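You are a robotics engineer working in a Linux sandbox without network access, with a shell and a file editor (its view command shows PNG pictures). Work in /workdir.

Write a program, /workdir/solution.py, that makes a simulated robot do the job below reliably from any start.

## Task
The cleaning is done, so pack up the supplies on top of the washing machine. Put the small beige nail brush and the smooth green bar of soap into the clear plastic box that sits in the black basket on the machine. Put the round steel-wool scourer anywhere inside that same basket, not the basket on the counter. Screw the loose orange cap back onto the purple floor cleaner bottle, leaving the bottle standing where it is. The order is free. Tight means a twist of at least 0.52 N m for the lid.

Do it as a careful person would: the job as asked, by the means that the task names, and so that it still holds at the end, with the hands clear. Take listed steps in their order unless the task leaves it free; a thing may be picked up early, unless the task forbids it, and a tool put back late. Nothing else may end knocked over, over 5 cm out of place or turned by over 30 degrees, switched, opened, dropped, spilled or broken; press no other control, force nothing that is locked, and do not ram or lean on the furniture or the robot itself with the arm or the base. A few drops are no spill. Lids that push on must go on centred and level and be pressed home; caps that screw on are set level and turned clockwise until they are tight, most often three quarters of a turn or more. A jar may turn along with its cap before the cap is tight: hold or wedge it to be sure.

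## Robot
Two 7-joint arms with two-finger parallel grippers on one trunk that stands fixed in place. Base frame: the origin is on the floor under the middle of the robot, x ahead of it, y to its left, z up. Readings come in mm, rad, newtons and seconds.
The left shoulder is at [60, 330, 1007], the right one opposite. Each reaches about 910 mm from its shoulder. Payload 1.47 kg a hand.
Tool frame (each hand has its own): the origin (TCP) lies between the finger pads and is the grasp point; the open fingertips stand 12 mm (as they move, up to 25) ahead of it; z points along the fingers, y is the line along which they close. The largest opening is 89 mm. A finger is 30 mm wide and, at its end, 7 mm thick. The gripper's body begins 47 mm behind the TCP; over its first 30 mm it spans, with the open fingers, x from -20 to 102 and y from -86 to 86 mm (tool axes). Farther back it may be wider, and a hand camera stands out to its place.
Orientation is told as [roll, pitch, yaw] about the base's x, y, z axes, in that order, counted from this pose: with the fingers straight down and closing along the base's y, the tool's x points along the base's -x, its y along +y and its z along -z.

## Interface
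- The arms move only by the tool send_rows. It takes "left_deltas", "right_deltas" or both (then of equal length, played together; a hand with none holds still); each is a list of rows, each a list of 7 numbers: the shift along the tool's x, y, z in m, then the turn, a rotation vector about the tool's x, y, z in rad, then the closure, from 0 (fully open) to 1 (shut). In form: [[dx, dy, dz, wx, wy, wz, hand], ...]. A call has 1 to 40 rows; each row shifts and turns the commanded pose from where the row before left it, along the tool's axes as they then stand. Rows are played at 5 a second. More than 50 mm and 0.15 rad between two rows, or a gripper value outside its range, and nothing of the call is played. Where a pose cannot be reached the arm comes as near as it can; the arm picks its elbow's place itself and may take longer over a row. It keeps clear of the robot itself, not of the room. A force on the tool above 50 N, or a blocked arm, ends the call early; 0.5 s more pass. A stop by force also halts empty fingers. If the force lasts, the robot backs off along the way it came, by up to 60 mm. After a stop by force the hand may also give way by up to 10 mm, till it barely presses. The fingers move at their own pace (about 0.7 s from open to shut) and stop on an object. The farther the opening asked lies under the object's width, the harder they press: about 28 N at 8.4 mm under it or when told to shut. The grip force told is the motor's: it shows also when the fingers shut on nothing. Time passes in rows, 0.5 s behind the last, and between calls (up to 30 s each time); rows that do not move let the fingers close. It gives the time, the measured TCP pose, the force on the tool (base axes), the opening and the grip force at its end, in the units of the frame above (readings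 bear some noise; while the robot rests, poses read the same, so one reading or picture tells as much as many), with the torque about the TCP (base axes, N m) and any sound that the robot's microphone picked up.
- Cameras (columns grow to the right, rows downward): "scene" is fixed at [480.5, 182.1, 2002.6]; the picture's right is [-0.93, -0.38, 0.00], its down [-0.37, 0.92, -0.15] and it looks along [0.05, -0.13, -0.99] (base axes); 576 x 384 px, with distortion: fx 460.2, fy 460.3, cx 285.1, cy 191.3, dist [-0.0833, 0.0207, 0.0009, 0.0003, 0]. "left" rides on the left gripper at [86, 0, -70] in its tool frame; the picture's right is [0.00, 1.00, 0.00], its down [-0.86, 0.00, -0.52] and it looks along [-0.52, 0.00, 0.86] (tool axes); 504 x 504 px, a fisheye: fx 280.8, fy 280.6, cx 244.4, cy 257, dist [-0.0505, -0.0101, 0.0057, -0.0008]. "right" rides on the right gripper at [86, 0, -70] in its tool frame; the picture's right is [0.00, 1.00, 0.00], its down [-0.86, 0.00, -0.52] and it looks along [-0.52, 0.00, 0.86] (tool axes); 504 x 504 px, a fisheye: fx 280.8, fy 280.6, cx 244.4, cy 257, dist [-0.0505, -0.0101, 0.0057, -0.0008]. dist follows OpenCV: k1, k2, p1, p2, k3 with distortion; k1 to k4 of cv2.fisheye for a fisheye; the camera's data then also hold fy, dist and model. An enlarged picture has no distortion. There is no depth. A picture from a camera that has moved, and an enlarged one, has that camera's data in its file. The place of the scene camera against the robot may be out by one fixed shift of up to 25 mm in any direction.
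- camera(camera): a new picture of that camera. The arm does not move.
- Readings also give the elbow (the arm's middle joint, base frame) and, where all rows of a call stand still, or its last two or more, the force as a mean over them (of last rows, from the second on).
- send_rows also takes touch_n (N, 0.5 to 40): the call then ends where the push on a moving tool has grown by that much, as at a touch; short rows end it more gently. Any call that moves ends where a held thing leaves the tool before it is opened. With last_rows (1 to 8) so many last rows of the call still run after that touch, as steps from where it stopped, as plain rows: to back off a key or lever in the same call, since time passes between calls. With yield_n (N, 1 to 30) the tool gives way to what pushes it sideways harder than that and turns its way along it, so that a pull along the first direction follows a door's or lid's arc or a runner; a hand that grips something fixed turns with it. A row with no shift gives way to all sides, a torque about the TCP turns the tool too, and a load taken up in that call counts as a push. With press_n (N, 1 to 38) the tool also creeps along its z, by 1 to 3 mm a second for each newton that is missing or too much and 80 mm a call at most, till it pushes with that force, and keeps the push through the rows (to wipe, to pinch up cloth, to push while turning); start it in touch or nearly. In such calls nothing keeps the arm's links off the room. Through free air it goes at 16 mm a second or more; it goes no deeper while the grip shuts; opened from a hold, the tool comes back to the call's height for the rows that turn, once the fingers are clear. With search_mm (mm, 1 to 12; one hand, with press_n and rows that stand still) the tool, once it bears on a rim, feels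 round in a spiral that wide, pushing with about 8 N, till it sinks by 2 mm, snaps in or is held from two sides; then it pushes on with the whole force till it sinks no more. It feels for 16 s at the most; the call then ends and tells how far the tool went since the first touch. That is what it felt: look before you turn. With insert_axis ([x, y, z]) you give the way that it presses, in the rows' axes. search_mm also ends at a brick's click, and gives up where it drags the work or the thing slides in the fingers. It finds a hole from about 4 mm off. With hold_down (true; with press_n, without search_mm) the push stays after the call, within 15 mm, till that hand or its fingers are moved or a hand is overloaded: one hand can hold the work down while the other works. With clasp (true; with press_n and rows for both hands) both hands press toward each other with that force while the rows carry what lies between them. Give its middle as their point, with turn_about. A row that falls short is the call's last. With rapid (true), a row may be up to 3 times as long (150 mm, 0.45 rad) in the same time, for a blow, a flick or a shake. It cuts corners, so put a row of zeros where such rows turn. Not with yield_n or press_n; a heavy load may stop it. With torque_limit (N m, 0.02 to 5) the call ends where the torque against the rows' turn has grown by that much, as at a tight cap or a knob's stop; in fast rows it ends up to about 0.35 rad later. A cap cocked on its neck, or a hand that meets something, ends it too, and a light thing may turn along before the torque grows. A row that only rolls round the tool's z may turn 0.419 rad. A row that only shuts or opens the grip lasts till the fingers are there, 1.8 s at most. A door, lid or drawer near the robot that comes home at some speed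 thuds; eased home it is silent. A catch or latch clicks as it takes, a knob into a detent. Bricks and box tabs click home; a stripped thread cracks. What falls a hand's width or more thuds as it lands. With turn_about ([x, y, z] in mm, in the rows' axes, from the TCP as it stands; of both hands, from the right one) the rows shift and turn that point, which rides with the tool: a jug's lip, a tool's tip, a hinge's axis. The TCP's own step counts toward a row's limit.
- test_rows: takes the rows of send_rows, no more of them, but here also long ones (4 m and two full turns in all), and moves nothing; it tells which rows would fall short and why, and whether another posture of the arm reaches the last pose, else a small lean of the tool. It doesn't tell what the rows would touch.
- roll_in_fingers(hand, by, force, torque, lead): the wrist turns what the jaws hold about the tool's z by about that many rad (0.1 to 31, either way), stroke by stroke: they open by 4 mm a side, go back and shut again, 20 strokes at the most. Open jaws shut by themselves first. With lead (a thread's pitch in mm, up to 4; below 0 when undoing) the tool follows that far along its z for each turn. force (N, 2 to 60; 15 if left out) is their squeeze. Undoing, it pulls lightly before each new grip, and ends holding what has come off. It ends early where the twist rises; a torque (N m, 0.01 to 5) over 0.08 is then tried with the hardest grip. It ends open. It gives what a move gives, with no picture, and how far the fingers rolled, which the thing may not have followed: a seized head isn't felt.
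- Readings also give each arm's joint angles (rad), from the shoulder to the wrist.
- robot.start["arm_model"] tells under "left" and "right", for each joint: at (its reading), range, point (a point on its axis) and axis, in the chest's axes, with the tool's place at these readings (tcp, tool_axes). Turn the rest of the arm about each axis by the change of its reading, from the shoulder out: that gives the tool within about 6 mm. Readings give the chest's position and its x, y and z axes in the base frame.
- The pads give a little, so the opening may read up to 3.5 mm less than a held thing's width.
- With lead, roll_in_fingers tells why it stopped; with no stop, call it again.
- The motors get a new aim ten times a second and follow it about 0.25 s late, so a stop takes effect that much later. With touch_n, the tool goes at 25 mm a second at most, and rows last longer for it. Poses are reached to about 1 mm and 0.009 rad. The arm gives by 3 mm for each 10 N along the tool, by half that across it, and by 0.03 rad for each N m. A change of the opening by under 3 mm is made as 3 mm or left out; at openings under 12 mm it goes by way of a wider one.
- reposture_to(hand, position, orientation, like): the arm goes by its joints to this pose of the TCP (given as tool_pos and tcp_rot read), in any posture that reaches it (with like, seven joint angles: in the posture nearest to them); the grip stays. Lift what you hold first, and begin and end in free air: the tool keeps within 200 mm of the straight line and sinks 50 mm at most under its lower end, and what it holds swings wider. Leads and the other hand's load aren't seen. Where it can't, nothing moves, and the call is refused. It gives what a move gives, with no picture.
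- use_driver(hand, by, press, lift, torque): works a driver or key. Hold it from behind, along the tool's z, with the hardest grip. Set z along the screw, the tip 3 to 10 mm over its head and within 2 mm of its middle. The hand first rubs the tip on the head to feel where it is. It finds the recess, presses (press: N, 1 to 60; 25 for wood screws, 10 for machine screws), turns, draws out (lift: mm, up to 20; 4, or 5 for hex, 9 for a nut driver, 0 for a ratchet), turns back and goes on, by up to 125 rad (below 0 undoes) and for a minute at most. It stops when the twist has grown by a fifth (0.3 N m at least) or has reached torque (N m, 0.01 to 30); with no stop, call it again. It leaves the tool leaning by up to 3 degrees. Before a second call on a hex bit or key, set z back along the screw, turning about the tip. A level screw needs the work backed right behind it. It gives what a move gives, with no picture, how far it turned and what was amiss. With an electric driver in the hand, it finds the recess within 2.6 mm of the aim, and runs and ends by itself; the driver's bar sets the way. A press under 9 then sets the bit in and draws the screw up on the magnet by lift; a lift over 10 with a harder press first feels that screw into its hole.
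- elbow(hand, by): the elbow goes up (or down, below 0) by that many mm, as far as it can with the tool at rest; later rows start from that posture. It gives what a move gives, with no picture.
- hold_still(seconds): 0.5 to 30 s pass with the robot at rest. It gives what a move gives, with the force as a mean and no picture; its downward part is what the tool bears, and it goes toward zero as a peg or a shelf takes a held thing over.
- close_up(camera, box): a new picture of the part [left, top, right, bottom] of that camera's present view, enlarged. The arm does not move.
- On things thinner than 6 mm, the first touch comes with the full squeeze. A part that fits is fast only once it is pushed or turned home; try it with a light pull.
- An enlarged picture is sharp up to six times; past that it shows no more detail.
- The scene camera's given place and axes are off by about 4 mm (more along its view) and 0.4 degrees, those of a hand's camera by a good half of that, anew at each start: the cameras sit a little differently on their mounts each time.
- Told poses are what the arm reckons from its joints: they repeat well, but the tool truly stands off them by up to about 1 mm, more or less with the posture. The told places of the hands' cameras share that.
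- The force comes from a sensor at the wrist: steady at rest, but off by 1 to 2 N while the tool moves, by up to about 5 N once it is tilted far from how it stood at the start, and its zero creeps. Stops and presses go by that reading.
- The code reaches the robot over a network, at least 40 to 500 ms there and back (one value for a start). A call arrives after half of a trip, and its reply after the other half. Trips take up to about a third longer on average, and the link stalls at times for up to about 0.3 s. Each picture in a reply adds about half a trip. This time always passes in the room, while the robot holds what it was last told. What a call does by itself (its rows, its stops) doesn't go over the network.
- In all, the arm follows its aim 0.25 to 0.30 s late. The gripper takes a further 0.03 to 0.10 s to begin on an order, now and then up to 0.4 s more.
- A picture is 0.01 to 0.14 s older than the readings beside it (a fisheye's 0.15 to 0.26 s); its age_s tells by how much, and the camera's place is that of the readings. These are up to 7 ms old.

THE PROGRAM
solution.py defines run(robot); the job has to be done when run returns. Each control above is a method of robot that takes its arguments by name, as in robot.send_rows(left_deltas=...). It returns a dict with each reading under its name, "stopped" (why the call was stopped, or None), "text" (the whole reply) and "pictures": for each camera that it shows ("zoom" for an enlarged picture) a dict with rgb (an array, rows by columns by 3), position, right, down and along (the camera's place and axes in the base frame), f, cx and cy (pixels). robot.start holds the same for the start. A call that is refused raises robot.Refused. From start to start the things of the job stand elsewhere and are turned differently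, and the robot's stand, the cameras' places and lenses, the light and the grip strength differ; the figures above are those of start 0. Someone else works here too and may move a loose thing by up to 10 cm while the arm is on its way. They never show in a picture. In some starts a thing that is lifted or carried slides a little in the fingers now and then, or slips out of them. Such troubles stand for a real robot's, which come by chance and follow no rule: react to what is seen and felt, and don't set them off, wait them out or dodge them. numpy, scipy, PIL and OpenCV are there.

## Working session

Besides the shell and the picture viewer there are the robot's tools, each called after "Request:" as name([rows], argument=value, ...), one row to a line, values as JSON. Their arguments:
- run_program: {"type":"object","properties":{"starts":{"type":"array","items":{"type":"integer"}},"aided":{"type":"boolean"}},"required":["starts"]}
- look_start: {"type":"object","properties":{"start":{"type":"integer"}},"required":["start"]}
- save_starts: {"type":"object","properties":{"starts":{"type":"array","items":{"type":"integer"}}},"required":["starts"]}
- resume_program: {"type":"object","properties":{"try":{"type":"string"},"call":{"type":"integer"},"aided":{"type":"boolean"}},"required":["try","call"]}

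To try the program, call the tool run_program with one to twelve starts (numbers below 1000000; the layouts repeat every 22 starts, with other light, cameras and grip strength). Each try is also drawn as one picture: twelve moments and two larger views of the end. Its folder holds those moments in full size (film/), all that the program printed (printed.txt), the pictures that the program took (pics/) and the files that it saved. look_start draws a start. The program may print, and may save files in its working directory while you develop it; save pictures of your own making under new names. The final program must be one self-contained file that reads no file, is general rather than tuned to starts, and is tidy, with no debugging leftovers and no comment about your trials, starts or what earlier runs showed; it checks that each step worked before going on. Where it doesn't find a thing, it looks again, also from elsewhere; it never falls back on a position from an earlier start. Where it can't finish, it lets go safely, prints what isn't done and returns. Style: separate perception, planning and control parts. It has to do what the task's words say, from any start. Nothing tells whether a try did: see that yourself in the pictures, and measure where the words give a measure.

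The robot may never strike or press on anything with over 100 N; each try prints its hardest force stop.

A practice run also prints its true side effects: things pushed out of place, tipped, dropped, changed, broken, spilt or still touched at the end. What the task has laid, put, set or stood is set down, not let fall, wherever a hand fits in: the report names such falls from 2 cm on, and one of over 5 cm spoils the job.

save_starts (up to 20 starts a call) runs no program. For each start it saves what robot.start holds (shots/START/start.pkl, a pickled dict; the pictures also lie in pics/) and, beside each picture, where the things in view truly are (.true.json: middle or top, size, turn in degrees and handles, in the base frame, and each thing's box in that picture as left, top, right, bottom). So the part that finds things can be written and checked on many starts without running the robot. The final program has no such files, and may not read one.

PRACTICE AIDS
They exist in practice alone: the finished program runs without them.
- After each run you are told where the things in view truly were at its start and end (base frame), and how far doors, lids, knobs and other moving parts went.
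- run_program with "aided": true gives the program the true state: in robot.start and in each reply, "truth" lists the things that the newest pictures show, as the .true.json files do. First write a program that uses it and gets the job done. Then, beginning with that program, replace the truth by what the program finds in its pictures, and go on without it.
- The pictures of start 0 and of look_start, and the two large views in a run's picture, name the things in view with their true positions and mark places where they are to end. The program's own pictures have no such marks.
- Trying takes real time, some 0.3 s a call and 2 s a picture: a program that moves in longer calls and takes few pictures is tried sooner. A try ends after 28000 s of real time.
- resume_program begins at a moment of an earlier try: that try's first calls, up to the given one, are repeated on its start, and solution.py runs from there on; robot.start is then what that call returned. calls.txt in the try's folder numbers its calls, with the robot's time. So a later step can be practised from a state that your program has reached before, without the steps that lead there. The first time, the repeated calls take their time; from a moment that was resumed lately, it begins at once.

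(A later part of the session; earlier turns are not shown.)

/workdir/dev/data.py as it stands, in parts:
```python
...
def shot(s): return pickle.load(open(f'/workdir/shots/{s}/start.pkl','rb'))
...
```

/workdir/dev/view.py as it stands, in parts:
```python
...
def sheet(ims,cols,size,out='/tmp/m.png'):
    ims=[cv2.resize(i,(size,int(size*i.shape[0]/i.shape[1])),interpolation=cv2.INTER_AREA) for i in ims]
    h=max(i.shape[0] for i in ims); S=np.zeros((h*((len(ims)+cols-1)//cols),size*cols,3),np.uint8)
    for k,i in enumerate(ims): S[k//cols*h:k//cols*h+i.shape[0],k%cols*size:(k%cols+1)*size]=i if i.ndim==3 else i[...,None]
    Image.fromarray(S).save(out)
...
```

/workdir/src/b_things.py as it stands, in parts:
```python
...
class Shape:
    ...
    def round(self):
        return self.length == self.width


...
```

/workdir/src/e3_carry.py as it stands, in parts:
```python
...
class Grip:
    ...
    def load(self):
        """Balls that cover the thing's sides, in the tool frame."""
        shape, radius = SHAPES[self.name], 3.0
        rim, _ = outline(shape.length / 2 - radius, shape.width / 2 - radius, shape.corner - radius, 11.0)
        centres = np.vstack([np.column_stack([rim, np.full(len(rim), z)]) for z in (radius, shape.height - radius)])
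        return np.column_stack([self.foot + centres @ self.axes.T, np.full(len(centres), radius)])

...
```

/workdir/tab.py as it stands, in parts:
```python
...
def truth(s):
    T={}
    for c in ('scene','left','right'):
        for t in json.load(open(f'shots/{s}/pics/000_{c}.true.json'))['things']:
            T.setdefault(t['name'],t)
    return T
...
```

```bash
cd /workdir && cat dev/aid.py dev/cam.py dev/data.py dev/view.py dev/fake.py dev/c2.py tab.py probe.sh; ls runs runs/011_start45
```

```text
# ---- dev aids
import pickle, time as _time
np.set_printoptions(precision=2, suppress=True, linewidth=160)
NAMES={'soap':'bar of soap','brush':'nail brush','scourer':'steel scourer','cap':'lid','box':'clear box','basket':'spare basket','bottle':'cleaner bottle'}
def true_of(truth,name):
    for t in truth:
        if t['name']==NAMES[name]:
            c=t.get('centre',t.get('top')); return Place(c[0],c[1],np.radians(t['yaw']))
def true_world(truth):
    b=true_of(truth,'brush'); yaw=b.yaw-np.pi/2
    m=Place(b.x,b.y,yaw).shifted(625-690,22+210)
    w=World(m,true_of(truth,'box'),true_of(truth,'basket'),true_of(truth,'bottle'))
    if w.basket.local(w.box.xy)[1]>0: w.basket=w.basket.shifted(0,0,np.pi)
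    for n in SHAPES:
        p=true_of(truth,n)
        if p: w.things[n]=p
    if 'cap' not in w.things: w.things['cap']=m.shifted(400-625,60-22)
    return w
def dump(name,o): pickle.dump(o,open(name+'.pkl','wb'))
def other(h): return 'left' if h=='right' else 'right'
WRISTS=((0,1.4),(0,-.6),(1.5,1.),(-1.5,1.),(2.6,.8),(-2.6,.8))
def goto(body,w,h,p,R,balls=None,wrists=WRISTS,clearance=28):
    sp=Space(w,body.arms[h],body.balls(other(h))); balls=hand_balls(body.width(h)) if balls is None else balls
    i,q=sp.arm.postures(np.array([p],float),np.array([R]),wrists=wrists)
    if not len(q): print('no ik',h,p); return False
    g=sp.arm_gap(q,balls); q=q[g>0]
    if not len(q): print('no clear',h,p,g); return False
    q=q[np.argsort(joint_distance(body.joints(h),q))]
    for c in q[:3]:
        t=_time.time(); r=sp.route(body.joints(h),c,balls,clearance)
        if r is None: print('no route'); continue
        for v in r:
            t0=body.readings['time_s']; q0=body.joints(h); s=body.repose(h,v)
            print('repose',h,s,'dt %.1f'%(body.readings['time_s']-t0),'dq',v-q0,'err',body.joints(h)-v,body.pose(h)[0]-sp.arm.tool(v)[0])
        return True
    return False
import numpy as np, cv2, pickle, json
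class Cam:
    def __init__(s,p):
        s.rgb=p.get('rgb'); s.o=np.array(p['position'],float)
        A=np.array([p['right'],p['down'],p['along']],float); U,_,V=np.linalg.svd(A); s.A=U@V
        s.f=np.array([p['f'],p.get('fy',p['f'])]); s.c=np.array([p['cx'],p['cy']]); s.model=p.get('model'); s.d=np.array(p.get('dist',[0]*5),float)
    def proj(s,P):
        P=np.asarray(P,float); v=(P-s.o)@s.A.T
        if s.model=='fisheye':
            r=np.hypot(v[...,0],v[...,1])+1e-9; t=np.arctan2(r,v[...,2]); k=s.d
            td=t*(1+t**2*(k[0]+t**2*(k[1]+t**2*(k[2]+t**2*k[3])))); n=v[...,:2]*(td/r)[...,None]
        else:
            n=v[...,:2]/np.maximum(v[...,2:],1e-6)
            if s.model:
                k1,k2,p1,p2,k3=s.d; x,y=n[...,0],n[...,1]; r2=x*x+y*y; g=1+r2*(k1+r2*(k2+r2*k3))
                n=np.stack([x*g+2*p1*x*y+p2*(r2+2*x*x),y*g+p1*(r2+2*y*y)+2*p2*x*y],-1)
        return n*s.f+s.c
    def ray(s,uv):
        uv=np.asarray(uv,float); n=((uv-s.c)/s.f).reshape(-1,2)
        if s.model=='fisheye':
            td=np.linalg.norm(n,axis=1)+1e-12; t=td.copy(); k=s.d
            for _ in range(8): t=td/(1+t**2*(k[0]+t**2*(k[1]+t**2*(k[2]+t**2*k[3]))))
            v=np.c_[n*(np.sin(t)/td)[:,None],np.cos(t)]
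        else:
            if s.model: n=cv2.undistortPoints(n.reshape(-1,1,2),np.eye(3),s.d).reshape(-1,2)
            v=np.c_[n,np.ones(len(n))]; v/=np.linalg.norm(v,axis=1)[:,None]
        return (v@s.A).reshape(uv.shape[:-1]+(3,))
    def onz(s,uv,z):
        r=s.ray(uv); return s.o+r*((z-s.o[2])/r[...,2:])
    def ortho(s,x0,x1,y0,y1,z,res=1.):
        # rows: x decreasing, cols: y decreasing
        X,Y=np.meshgrid(np.arange(x1,x0,-res),np.arange(y1,y0,-res),indexing='ij')
        uv=s.proj(np.stack([X,Y,np.full_like(X,z,dtype=float)],-1)).astype(np.float32)
        return cv2.remap(s.rgb,uv[...,0],uv[...,1],cv2.INTER_LINEAR)
def tri(rays):
    A=np.zeros((3,3));b=np.zeros(3)
    for o,d in rays:
        M=np.eye(3)-np.outer(d,d);A+=M;b+=M@o
    p=np.linalg.solve(A,b); return p,[round(float(np.linalg.norm(np.cross(p-o,d))),1) for o,d in rays]
def shot(s): return pickle.load(open(f'/workdir/shots/{s}/start.pkl','rb'))
import sys,glob,pickle,json,numpy as np,cv2; sys.path.insert(0,'/workdir'); sys.path.insert(0,'/workdir/dev')
import tab
def shot(s): return pickle.load(open(f'/workdir/shots/{s}/start.pkl','rb'))
def dumps(pat='*',runs='*'): 
    for f in sorted(glob.glob(f'/workdir/runs/{runs}/s[0-9][0-9]_{pat}.pkl')): yield f,pickle.load(open(f,'rb'))
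import sys,pickle,glob,numpy as np,cv2
from PIL import Image
def sheet(ims,cols,size,out='/tmp/m.png'):
    ims=[cv2.resize(i,(size,int(size*i.shape[0]/i.shape[1])),interpolation=cv2.INTER_AREA) for i in ims]
    h=max(i.shape[0] for i in ims); S=np.zeros((h*((len(ims)+cols-1)//cols),size*cols,3),np.uint8)
    for k,i in enumerate(ims): S[k//cols*h:k//cols*h+i.shape[0],k%cols*size:(k%cols+1)*size]=i if i.ndim==3 else i[...,None]
    Image.fromarray(S).save(out)
if __name__=='__main__':
    ims=[]
    for f in sys.argv[4:]:
        d=pickle.load(open(f,'rb'))
        if 'w' in sys.argv[1]: ims.append(d['wide']['rgb'])
        if 'z' in sys.argv[1]: ims+=[z['rgb'] for z in d['zooms'].values()]
    sheet(ims,int(sys.argv[2]),int(sys.argv[3]))
"""Kinematic stand-in for the robot: moves joints only; things follow the grip."""
import sys,copy,pickle,numpy as np; sys.path.insert(0,'/workdir')
import solution as S, tab
from scipy.spatial.transform import Rotation
NAMES={'soap':'bar of soap','brush':'nail brush','scourer':'steel scourer','cap':'lid','bottle':'cleaner bottle'}
class Fake:
    class Refused(Exception): pass
    def __init__(s,n):
        s.start=pickle.load(open(f'/workdir/shots/{n}/start.pkl','rb')); s.T=tab.truth(n); c=S.true_world(list(s.T.values())).things['cap']; s.T.setdefault('lid',dict(name='lid',centre=[c.x,c.y,862],size=[40,40,24],yaw=0,tilt=0)); s.start['truth']=list(s.T.values())
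        s.arms={h:S.Arm(s.start,h) for h in S.HANDS}; s.q={h:np.array(s.start[h+'_joint angles']) for h in S.HANDS}; s.w=dict.fromkeys(S.HANDS,88.8); s.held={}; s.t=0; s.log=[]
        s.off={h:np.array(s.start[h+'_tool_pos'])-s.arms[h].tool(s.q[h])[0] for h in S.HANDS}
    def reply(s,**k):
        s.t+=1; r=dict(stopped=None,text='',time_s=s.t,pictures={},truth=copy.deepcopy(list(s.T.values())))
        for h in S.HANDS:
            p,R=s.arms[h].tool(s.q[h]); r.update({h+'_tool_pos':list(p),h+'_tcp_rot':S.roll_pitch_yaw(R),h+'_joint angles':list(s.q[h]),h+'_gripper_width':s.w[h],h+'_wrist_force':[0,0,0],h+'_ft_torque':[0,0,0],h+'_finger_force':25*(h in s.held)})
        r.update(k); return r
    def moved(s,h):
        if h in s.held:
            n,c,A=s.held[h]; p,R=s.arms[h].tool(s.q[h]); s.T[NAMES[n]]['centre']=list(p+R@c); B=R@A; s.T[NAMES[n]]['yaw']=np.degrees(np.arctan2(B[1,0],B[0,0]))
    def reposture_to(s,hand,position,orientation,like):
        s.log.append((hand,'repose',np.round(position),np.round(np.array(like)-s.q[hand],1))); s.q[hand]=np.array(like); s.moved(hand); return s.reply()
    def send_rows(s,left_deltas=None,right_deltas=None,**o):
        h,rows=('left',left_deltas) if left_deltas else ('right',right_deltas); a=s.arms[h]; p,R=a.tool(s.q[h]); stop=None
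        for r in rows:
            assert np.linalg.norm(r[:3])<=.05 and np.linalg.norm(r[3:6])<=.15
            p=p+R@np.array(r[:3])*1000; R=R@Rotation.from_rotvec(r[3:6]).as_matrix(); q,ok=a.follow(s.q[h][None],p[None],R[None],6); s.q[h]=q[0]; s.moved(h)
            if not ok[0]: print('FAKE: unreachable row')
            w=88.8*(1-r[6]); s.w[h]=w
            for n in NAMES:
                t=s.T[NAMES[n]]; W=t['size'][1]; c=np.array(t['centre'])
                if w<W and np.linalg.norm(c-p)<(60 if n=='bottle' else 35):
                    s.w[h]=W-1
                    if h not in s.held and n!='bottle': s.held[h]=(n,R.T@(c-p),R.T@S.turn(S.Z,np.radians(t['yaw'])))
            if h in s.held and w>s.T[NAMES[s.held[h][0]]]['size'][1]: del s.held[h]
        return s.reply()
    def camera(s,camera): return s.reply(pictures={camera:s.start['pictures'][camera]})
    def close_up(s,camera,box): return s.reply(pictures={'zoom':s.start['pictures'][camera]})
    def roll_in_fingers(s,hand,**k):
        s.held.pop(hand,None); s.w[hand]=58; return s.reply(stopped='the twist at the wrist rose to the torque asked for')
    def hold_still(s,seconds): return s.reply()
if __name__=='__main__':
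    import time; S.dump=lambda *a:None
    for n in map(int,sys.argv[1:]):
        print('=====',n); f=Fake(n); t=time.time(); S.run(f); print('cpu %.0f calls %d'%(time.time()-t,f.t))
from data import *
from solution import *
from PIL import Image
U,V=np.meshgrid(np.arange(340,-340,-.8),np.arange(360,-360,-.8),indexing='ij'); ims=[]; off=[]
for s in range(40):
    st=shot(s); w=true_world(list(tab.truth(s).values())); m=w.machine
    c=Cam(st['pictures']['scene']); uv=c.proj(m.point(U,V,850.)).astype(np.float32)
    im=cv2.remap(c.rgb,uv[...,0],uv[...,1],cv2.INTER_CUBIC).astype(np.float32); ims.append(im/np.percentile(im,90)*150)
M=np.median(ims,0)
for it in range(2):
  al=[]; off=[]
  for im in ims:
    W=np.eye(2,3,dtype=np.float32)
    try: _,W=cv2.findTransformECC(M.mean(2).astype(np.float32),im.mean(2),W,cv2.MOTION_TRANSLATION,(3,50,1e-4),((abs(U)<290)&(abs(V)<300)&((U<-100)|(V<-130))).astype(np.uint8),5)
    except: pass
    off.append(W[:,2]*.8); al.append(cv2.warpAffine(im,W,im.shape[1::-1],flags=cv2.INTER_LINEAR|cv2.WARP_INVERSE_MAP))
  M=np.median(al,0)
print(np.round(off,0).T)
I=np.clip(M,0,255).astype(np.uint8).copy()
for u in range(-300,301,50):
    y=int((340-u)/.8); I[y,::8]=(0,255,255); cv2.putText(I,str(u),(0,y),0,.4,(255,255,0))
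for v in range(-350,351,50):
    x=int((360-v)/.8); I[::8,x]=(0,255,255); cv2.putText(I,str(v),(x-12,10),0,.4,(255,255,0))
Image.fromarray(I).save('/tmp/m.png'); np.save('/tmp/top.npy',M)
import json,pickle,numpy as np
def truth(s):
    T={}
    for c in ('scene','left','right'):
        for t in json.load(open(f'shots/{s}/pics/000_{c}.true.json'))['things']:
            T.setdefault(t['name'],t)
    return T
if __name__=='__main__':
  names=set()
  for s in range(40):
    T=truth(s); names|=set(T)
  print(names)
  for n in sorted(names):
    print('==',n)
    for s in range(25):
        t=truth(s).get(n)
        if t: print(s,t.get('centre',t.get('top')),t.get('size'),t.get('yaw'),t.get('tilt'),t.get('foot_top_z'))
  for s in range(25):
    d=pickle.load(open(f'shots/{s}/start.pkl','rb'))
    print(s,d['left_tool_pos'],d['right_tool_pos'],d['left_tcp_rot'],d['right_tcp_rot'],d['chest position'],d['pictures']['scene']['position'],d['pictures']['scene']['f'])
#!/bin/bash
cd /workdir; cat $(ls src/*.py | grep -v z_run) dev/aid.py dev/cam.py "$1" > solution.py; python3 -m py_compile solution.py
runs:
003_start0
004_start0
005_start18
006_start1
007_start2
008_start2
009_start0
009_start19
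010_start0
010_start19
011_start45
011_start52
011_start61

runs/011_start45:
calls.txt
film
film.png
pics
printed.txt
s00_scene.pkl
s01_entry_cap.pkl
s02_rise_cap.pkl
s03_held_cap.pkl
s04_hover_bottle.pkl
s05_holder_bottle.pkl
s06_held_bottle.pkl
s07_seated.pkl
s08_centred.pkl
s09_capped.pkl
s10_entry_soap.pkl
s11_rise_soap.pkl
s12_held_soap.pkl
s13_over_soap.pkl
s14_low_soap.pkl
s15_after_soap.pkl
s16_entry_brush.pkl
s17_rise_brush.pkl
s18_held_brush.pkl
s19_over_brush.pkl
s20_low_brush.pkl
s21_after_brush.pkl
s22_entry_scourer.pkl
s23_rise_scourer.pkl
s24_held_scourer.pkl
s25_over_scourer.pkl
s26_low_scourer.pkl
s27_after_scourer.pkl
s28_end.pkl
solution.py
```

```bash
cd /workdir && python3 - <<'E'
import sys; sys.path.insert(0,'dev')
from data import *
from view import sheet
ims=[]
for s in (0,1,5,9,14,21):
    st=shot(s)
    ims.append(cv2.resize(st['pictures']['scene']['rgb'],None,fx=1.5,fy=1.5,interpolation=cv2.INTER_CUBIC))
sheet(ims,2,864,'/tmp/m.png')
ims=[]
for s in (0,1,5,9,14,21):
    st=shot(s)
    ims+= [st['pictures']['left']['rgb'],st['pictures']['right']['rgb']]
sheet(ims,4,450,'/tmp/m2.png')
E
python3 - <<'E'
import sys; sys.path.insert(0,'/workdir')
import os; os.chdir('/workdir')
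import tab, numpy as np
for s in range(22):
    T=tab.truth(s)
    def f(n):
        t=T.get(n)
        return '%s'%([round(x) for x in t.get('centre',t.get('top'))[:2]]+[round(t['yaw'])]) if t else None
    print(s,*[f(n) for n in ('bar of soap','nail brush','steel scourer','lid','clear box','spare basket','cleaner bottle')])
print(set().union(*[set(tab.truth(s)) for s in range(40)]))
E
```

```text
0 [439, -161, 92] [690, -160, 90] [397, -1, 67] [400, 110, 0] [668, 173, 167] [676, 195, 167] [400, 200, -89]
1 [439, -212, 92] [690, -210, 90] [388, -30, 33] [400, 60, 0] [713, 96, -143] [700, 116, -143] [394, 190, 0]
2 [489, -211, 92] [740, -210, 90] [460, -33, 0] [450, 60, 0] [756, 128, -38] [740, 110, -38] [452, 157, -95]
3 [439, -211, 92] [690, -210, 90] [392, -47, -151] [400, 60, 0] [716, 118, -66] [693, 110, -66] [409, 175, -112]
4 [439, -211, 92] [690, -210, 90] [395, -39, 177] None [723, 179, -153] [714, 201, -153] [396, 153, 106]
5 [539, -211, 92] [790, -210, 90] [496, -23, 70] [500, 60, 0] [764, 133, 97] [788, 134, 96] [505, 158, 82]
6 [489, -211, 92] [740, -210, 90] [451, -44, -179] [450, 60, 0] [761, 117, 177] [764, 141, 177] [448, 151, -71]
7 [439, -211, 92] [690, -210, 90] [400, -31, -40] None [667, 106, 139] [684, 122, 138] [406, 219, 108]
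8 [539, -211, 92] [790, -210, 90] [503, -51, -144] None [780, 249, 74] [802, 240, 74] [494, 190, 0]
9 [539, -212, 92] [790, -210, 90] [501, -39, -106] None [807, 105, -145] [795, 126, -145] [494, 190, 0]
10 [439, -161, 92] [690, -160, 90] [400, -29, 154] [400, 110, 0] [680, 279, 102] [704, 282, 102] [393, 244, 3]
11 [439, -211, 92] [690, -210, 90] [383, -28, 84] [400, 60, 0] [835, 210, -96] [810, 215, -96] [394, 190, 0]
12 [489, -161, 92] [740, -160, 90] [452, 13, 109] [450, 110, 0] [759, 187, 18] [765, 164, 18] [444, 209, -3]
13 [439, -211, 92] [690, -210, 90] [410, -33, 0] [400, 60, 0] [739, 241, 108] [762, 247, 108] [394, 190, 0]
14 [439, -212, 92] [690, -210, 90] [401, -54, -119] [400, 60, 0] [615, 129, 86] [639, 125, 86] [394, 190, 0]
15 [439, -211, 92] [690, -210, 90] [412, -87, 8] [400, 60, 0] [695, 133, 63] [716, 121, 63] [411, 195, -79]
16 [489, -212, 92] [740, -210, 90] [450, -72, -81] [450, 60, 0] [760, 127, -47] [741, 112, -47] [444, 190, 0]
17 [489, -211, 92] [740, -210, 90] [452, -70, 171] [450, 60, 0] [759, 124, -26] [746, 103, -26] [451, 159, 120]
18 [539, -161, 92] [790, -160, 90] [504, -11, 104] None [790, 186, 47] [806, 168, 47] [512, 271, -94]
19 [489, -212, 92] [740, -210, 90] [456, -50, -140] [450, 60, 0] [773, 97, -10] [767, 74, -10] [444, 190, 0]
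20 [489, -211, 92] [740, -210, 90] [452, -51, -96] [450, 60, 0] [787, 125, -59] [766, 115, -59] [443, 206, 87]
21 [267, -495, 47] [446, -672, 45] [366, -355, 55] [431, -276, -45] [693, -467, 155] [705, -446, 155] [520, -179, -45]
{'steel scourer', 'spare basket', 'clear box', 'washer start button', 'cleaner bottle', 'old coir scourer', 'checked cloth', 'lid', 'washer power button', 'spare checked cloth', 'bar of soap', 'first louvre pane', 'clear plastic box', 'nail brush', 'cleaning basket'}
```

View /tmp/m.png

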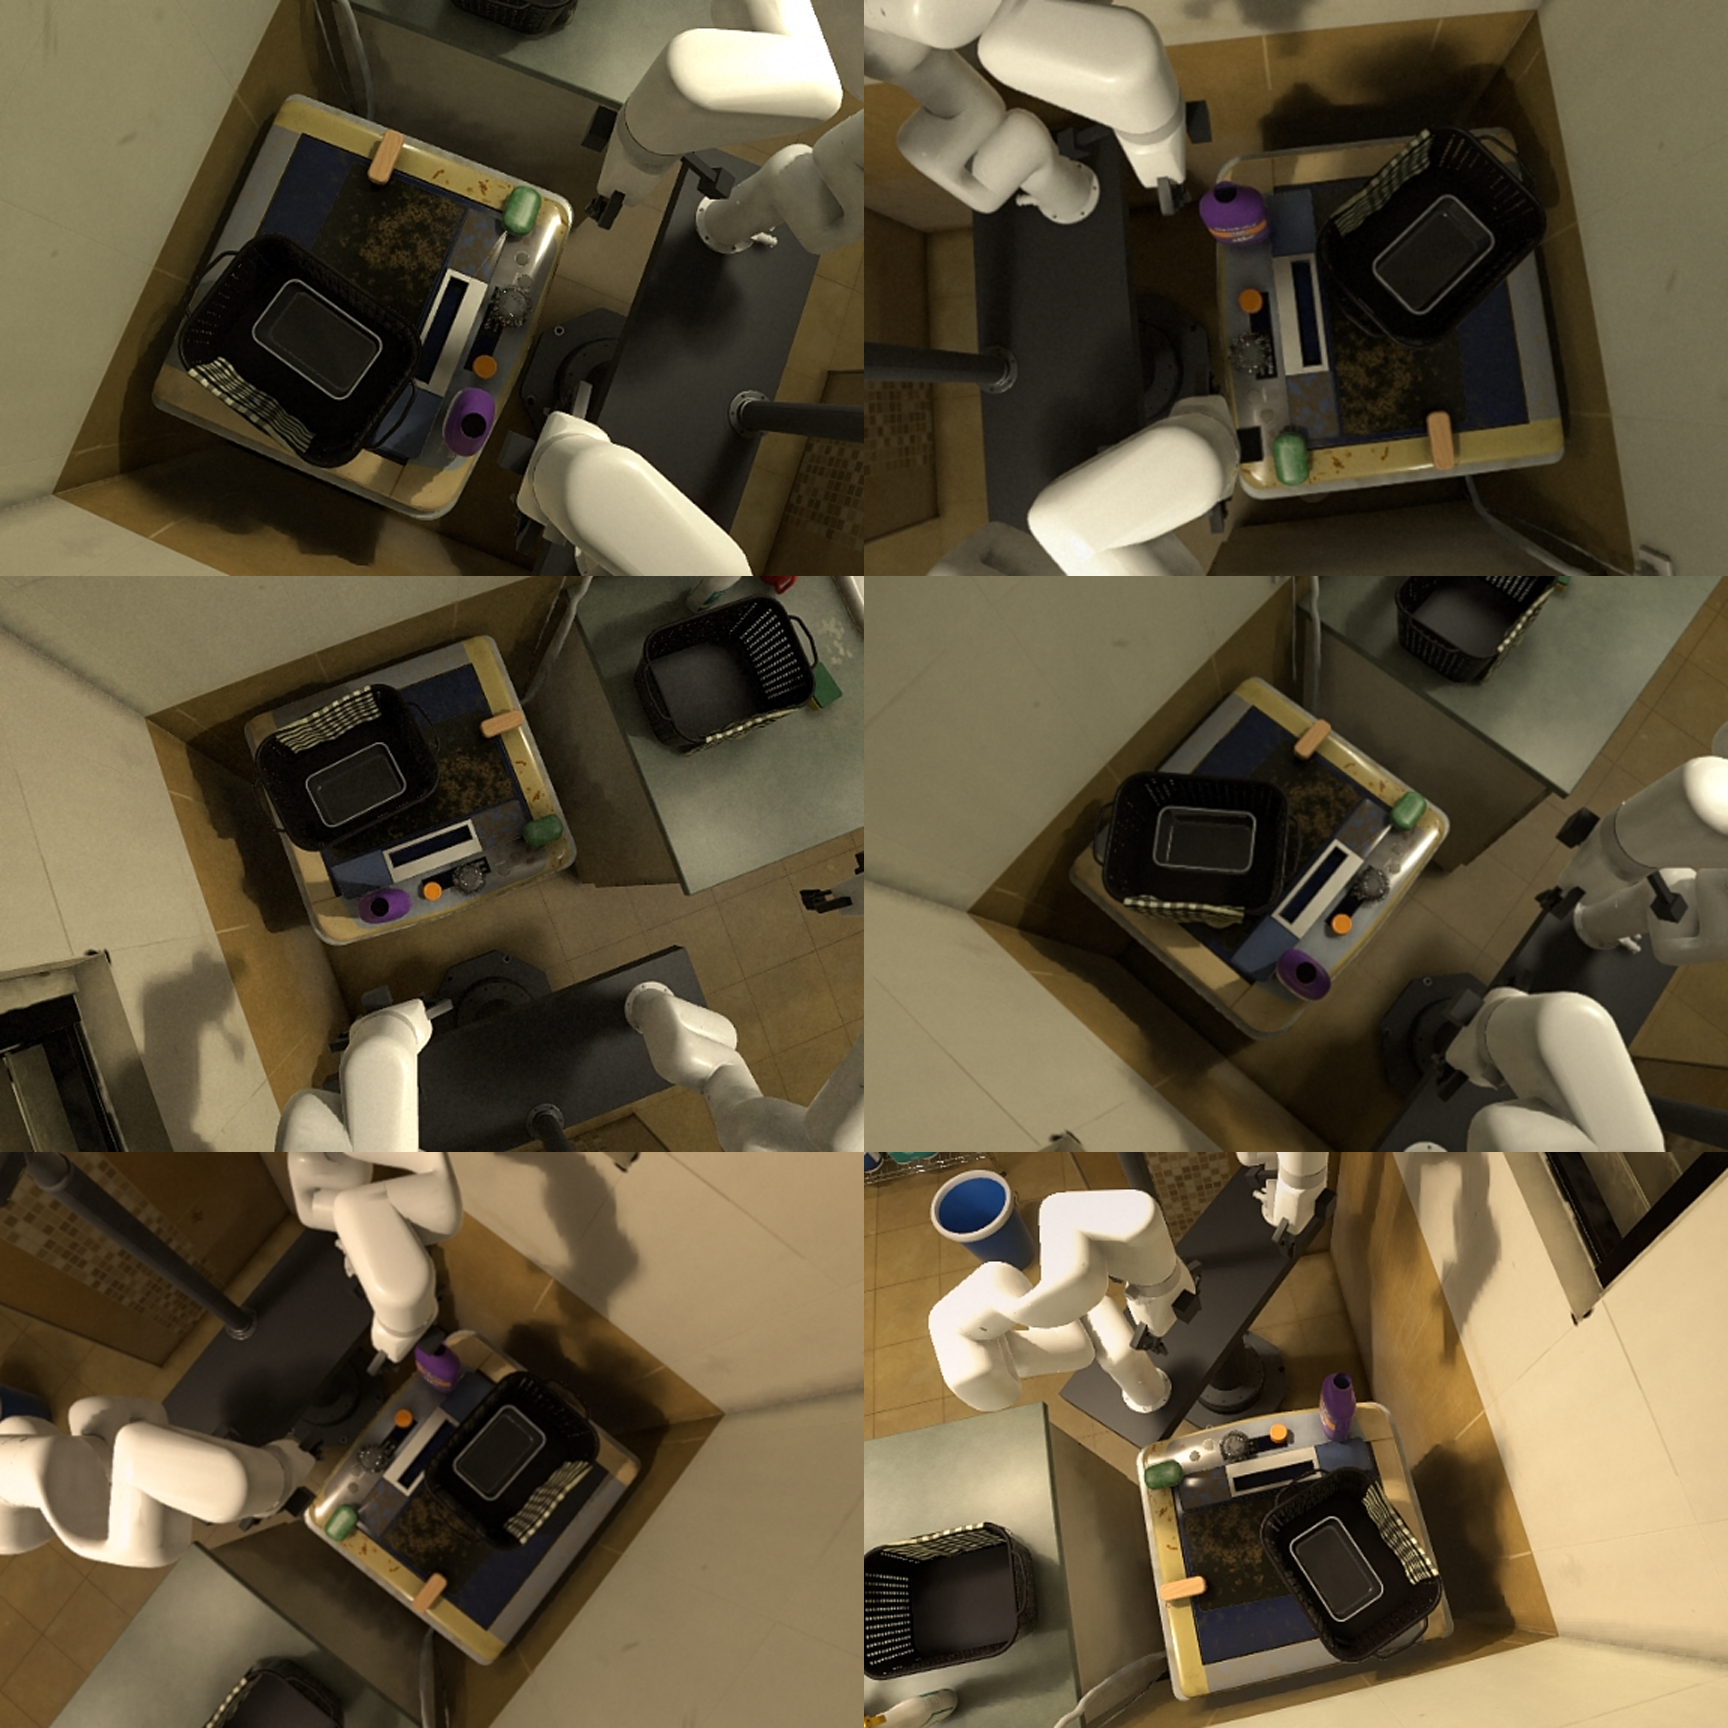

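View /tmp/m2.png

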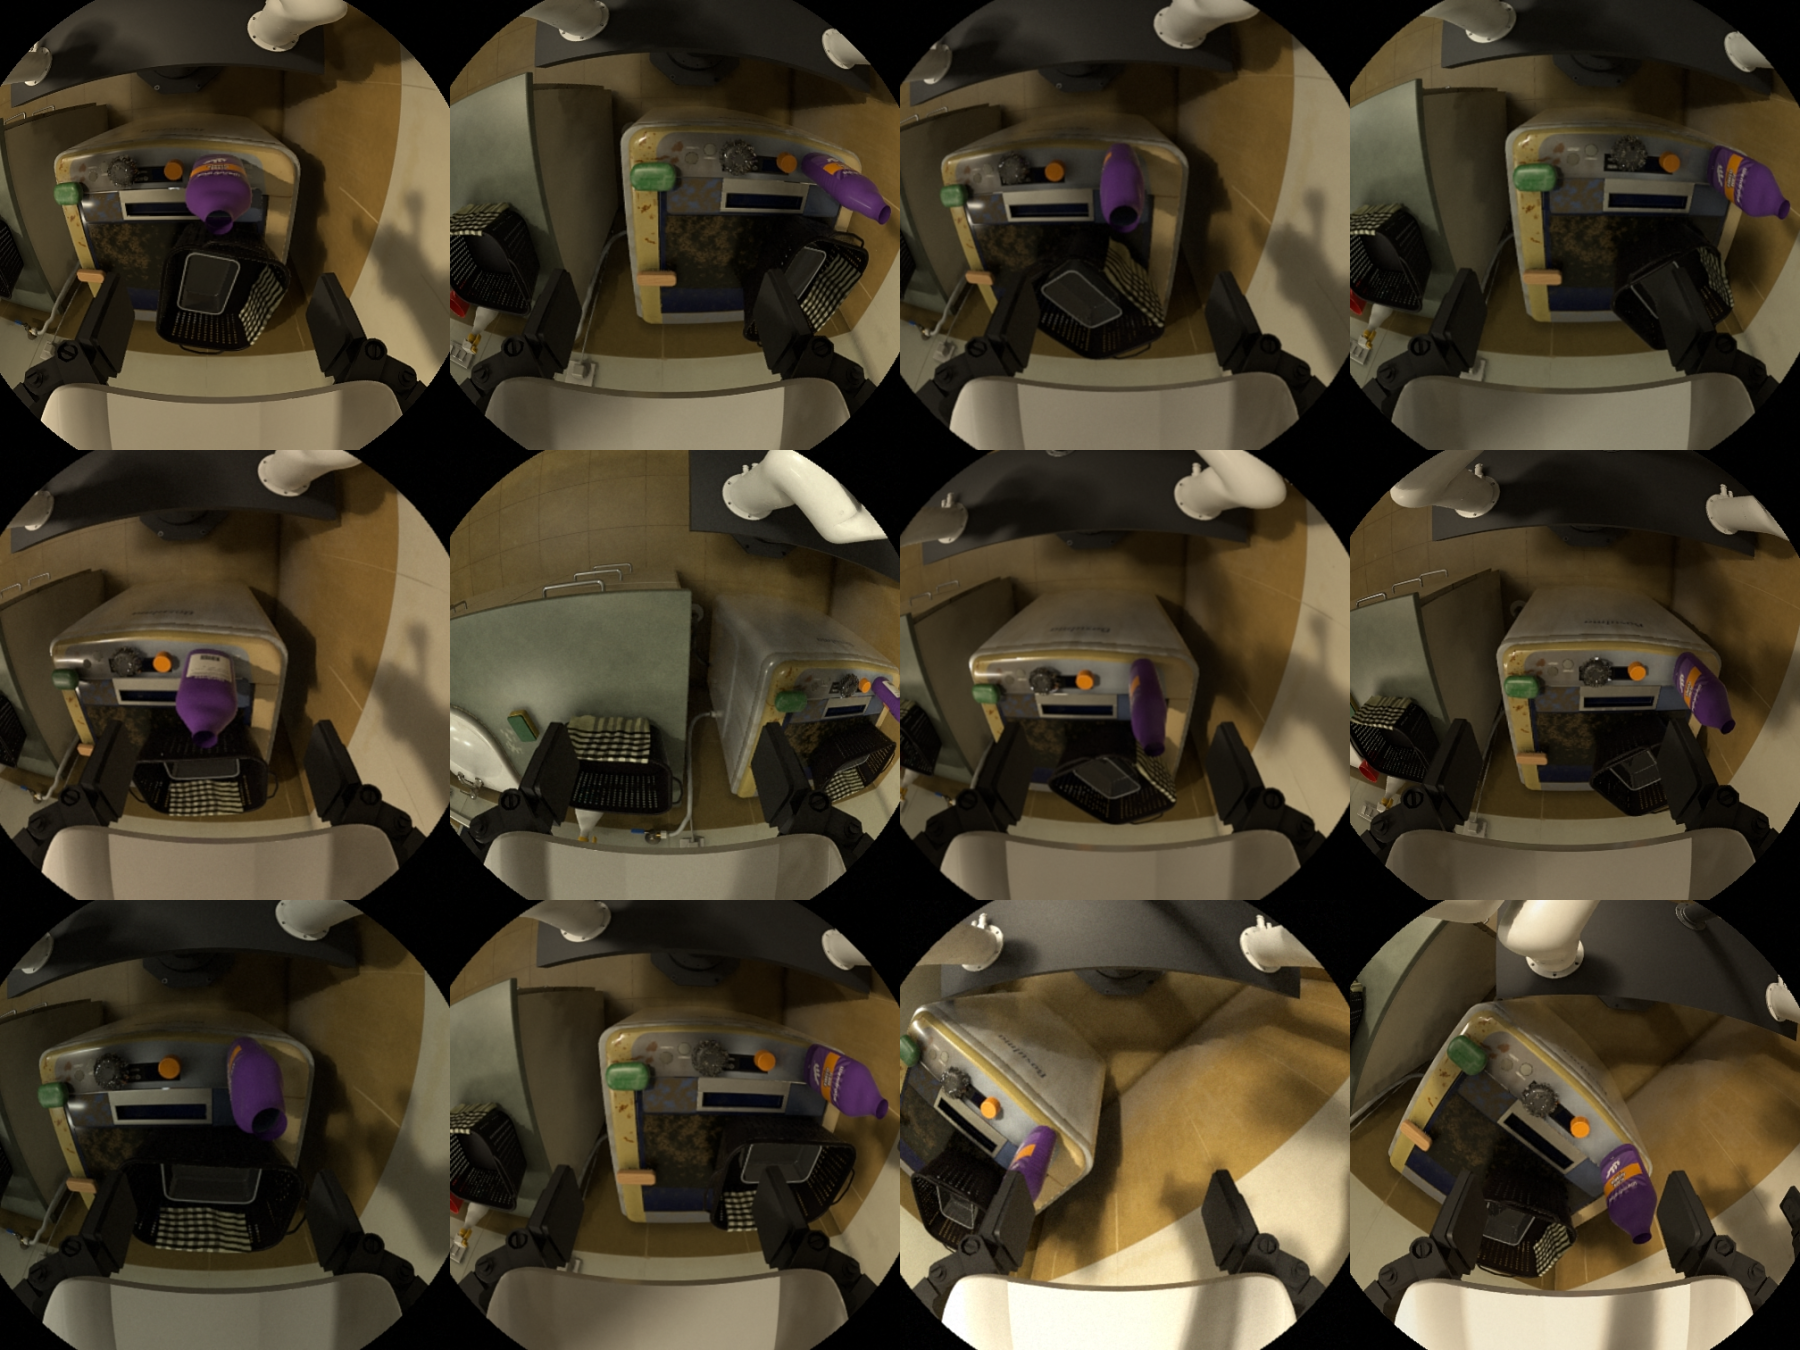

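```bash
cd /workdir && python3 dev/view.py w 6 300 runs/011_start45/s*.pkl && cp /tmp/m.png /tmp/m2.png && python3 dev/view.py z 6 300 runs/011_start45/s*.pkl; python3 - <<'E'
import pickle
d=pickle.load(open('/workdir/runs/011_start45/s04_hover_bottle.pkl','rb'))
for k,z in d['zooms'].items(): print(k,{a:(b.shape if a=='rgb' else b) for a,b in z.items()})
print({a:(b.shape if a=='rgb' else b) for a,b in d['wide'].items()})
print(d['truth'][:3])
print(d['st']['text'])
E
```

```text
bottle {'position': array([ 493.7,  189.9, 1221.7]), 'right': array([-4.0e-04, -1.0e+00,  2.9e-03]), 'down': array([-0.7516,  0.0022,  0.6597]), 'along': array([-0.6597, -0.0019, -0.7516]), 'f': 243.6, 'cx': 255.5, 'cy': 410.4, 'age_s': 0.218, 'rgb': (504, 504, 3)}
neck {'position': array([ 493.7,  189.8, 1221.8]), 'right': array([-8.0e-04, -1.0e+00,  2.9e-03]), 'down': array([-0.7517,  0.0025,  0.6595]), 'along': array([-0.6595, -0.0017, -0.7518]), 'f': 1020.8, 'cx': 257.5, 'cy': 355.3, 'age_s': 0.189, 'rgb': (504, 504, 3)}
cap {'position': array([ 493.8,  189.8, 1221.8]), 'right': array([-0.001 , -1.    ,  0.0029]), 'down': array([-0.7519,  0.0027,  0.6594]), 'along': array([-0.6594, -0.0016, -0.7519]), 'f': 732.3, 'cx': 258.2, 'cy': 51.2, 'age_s': 0.203, 'rgb': (504, 504, 3)}
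{'position': array([ 493.7,  190. , 1221.6]), 'right': array([ 4.0e-04, -1.0e+00,  2.9e-03]), 'down': array([-0.7514,  0.0016,  0.6599]), 'along': array([-0.6599, -0.0025, -0.7514]), 'f': 280.8, 'cx': 244.4, 'cy': 257.0, 'fy': 280.6, 'dist': array([-0.0505, -0.0101,  0.0057, -0.0008]), 'model': 'fisheye', 'age_s': 0.194, 'rgb': (504, 504, 3)}
[{'name': 'nail brush', 'centre': [690.0, -210.0, 867.0], 'size': [95.0, 36.0, 34.0], 'yaw': 90.0, 'tilt': 0, 'foot_top_z': [850.0, 884.0]}, {'name': 'clear box', 'top': [713.0, 96.0, 858.0], 'size': [169.0, 99.0], 'yaw': -143.0}, {'name': 'bar of soap', 'centre': [439.0, -212.0, 867.0], 'size': [87.0, 57.0, 30.0], 'yaw': 92.0, 'tilt': 5, 'foot_top_z': [848.0, 886.0]}]
time_s: 22.8
left_tool_pos: [396.8, 190.2, 1167.6]
left_tcp_rot: [0.002, -0.178, 3.142]
left_wrist_force: [0.1, 0.0, -0.1]
left_ft_torque: [-0.01, 0.01, 0.01]
left_gripper_width: 39.6
left_finger_force: 27.3
left_joint angles: [-0.225, -0.204, 0.482, 1.625, 0.145, 1.869, 0.271]
left_elbow: [51.9, 303.1, 1303.1]
right_tool_pos: [195.1, -563.9, 1289.9]
right_tcp_rot: [0.002, 0.002, 2.093]
right_wrist_force: [0.0, 0.0, 0.2]
right_ft_torque: [0.01, 0.01, 0.0]
right_gripper_width: 88.8
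right_finger_force: 0.0
right_joint angles: [-1.075, -0.393, 0.017, 1.438, 0.005, 2.094, -0.009]
right_elbow: [29.9, -273.1, 1297.9]
chest position: [0.1, 0.1, 1007.0]
chest axes: [[1.0, 0.0, 0.0], [0.0, 1.0, 0.0], [0.0, 0.0, 1.0]]
```

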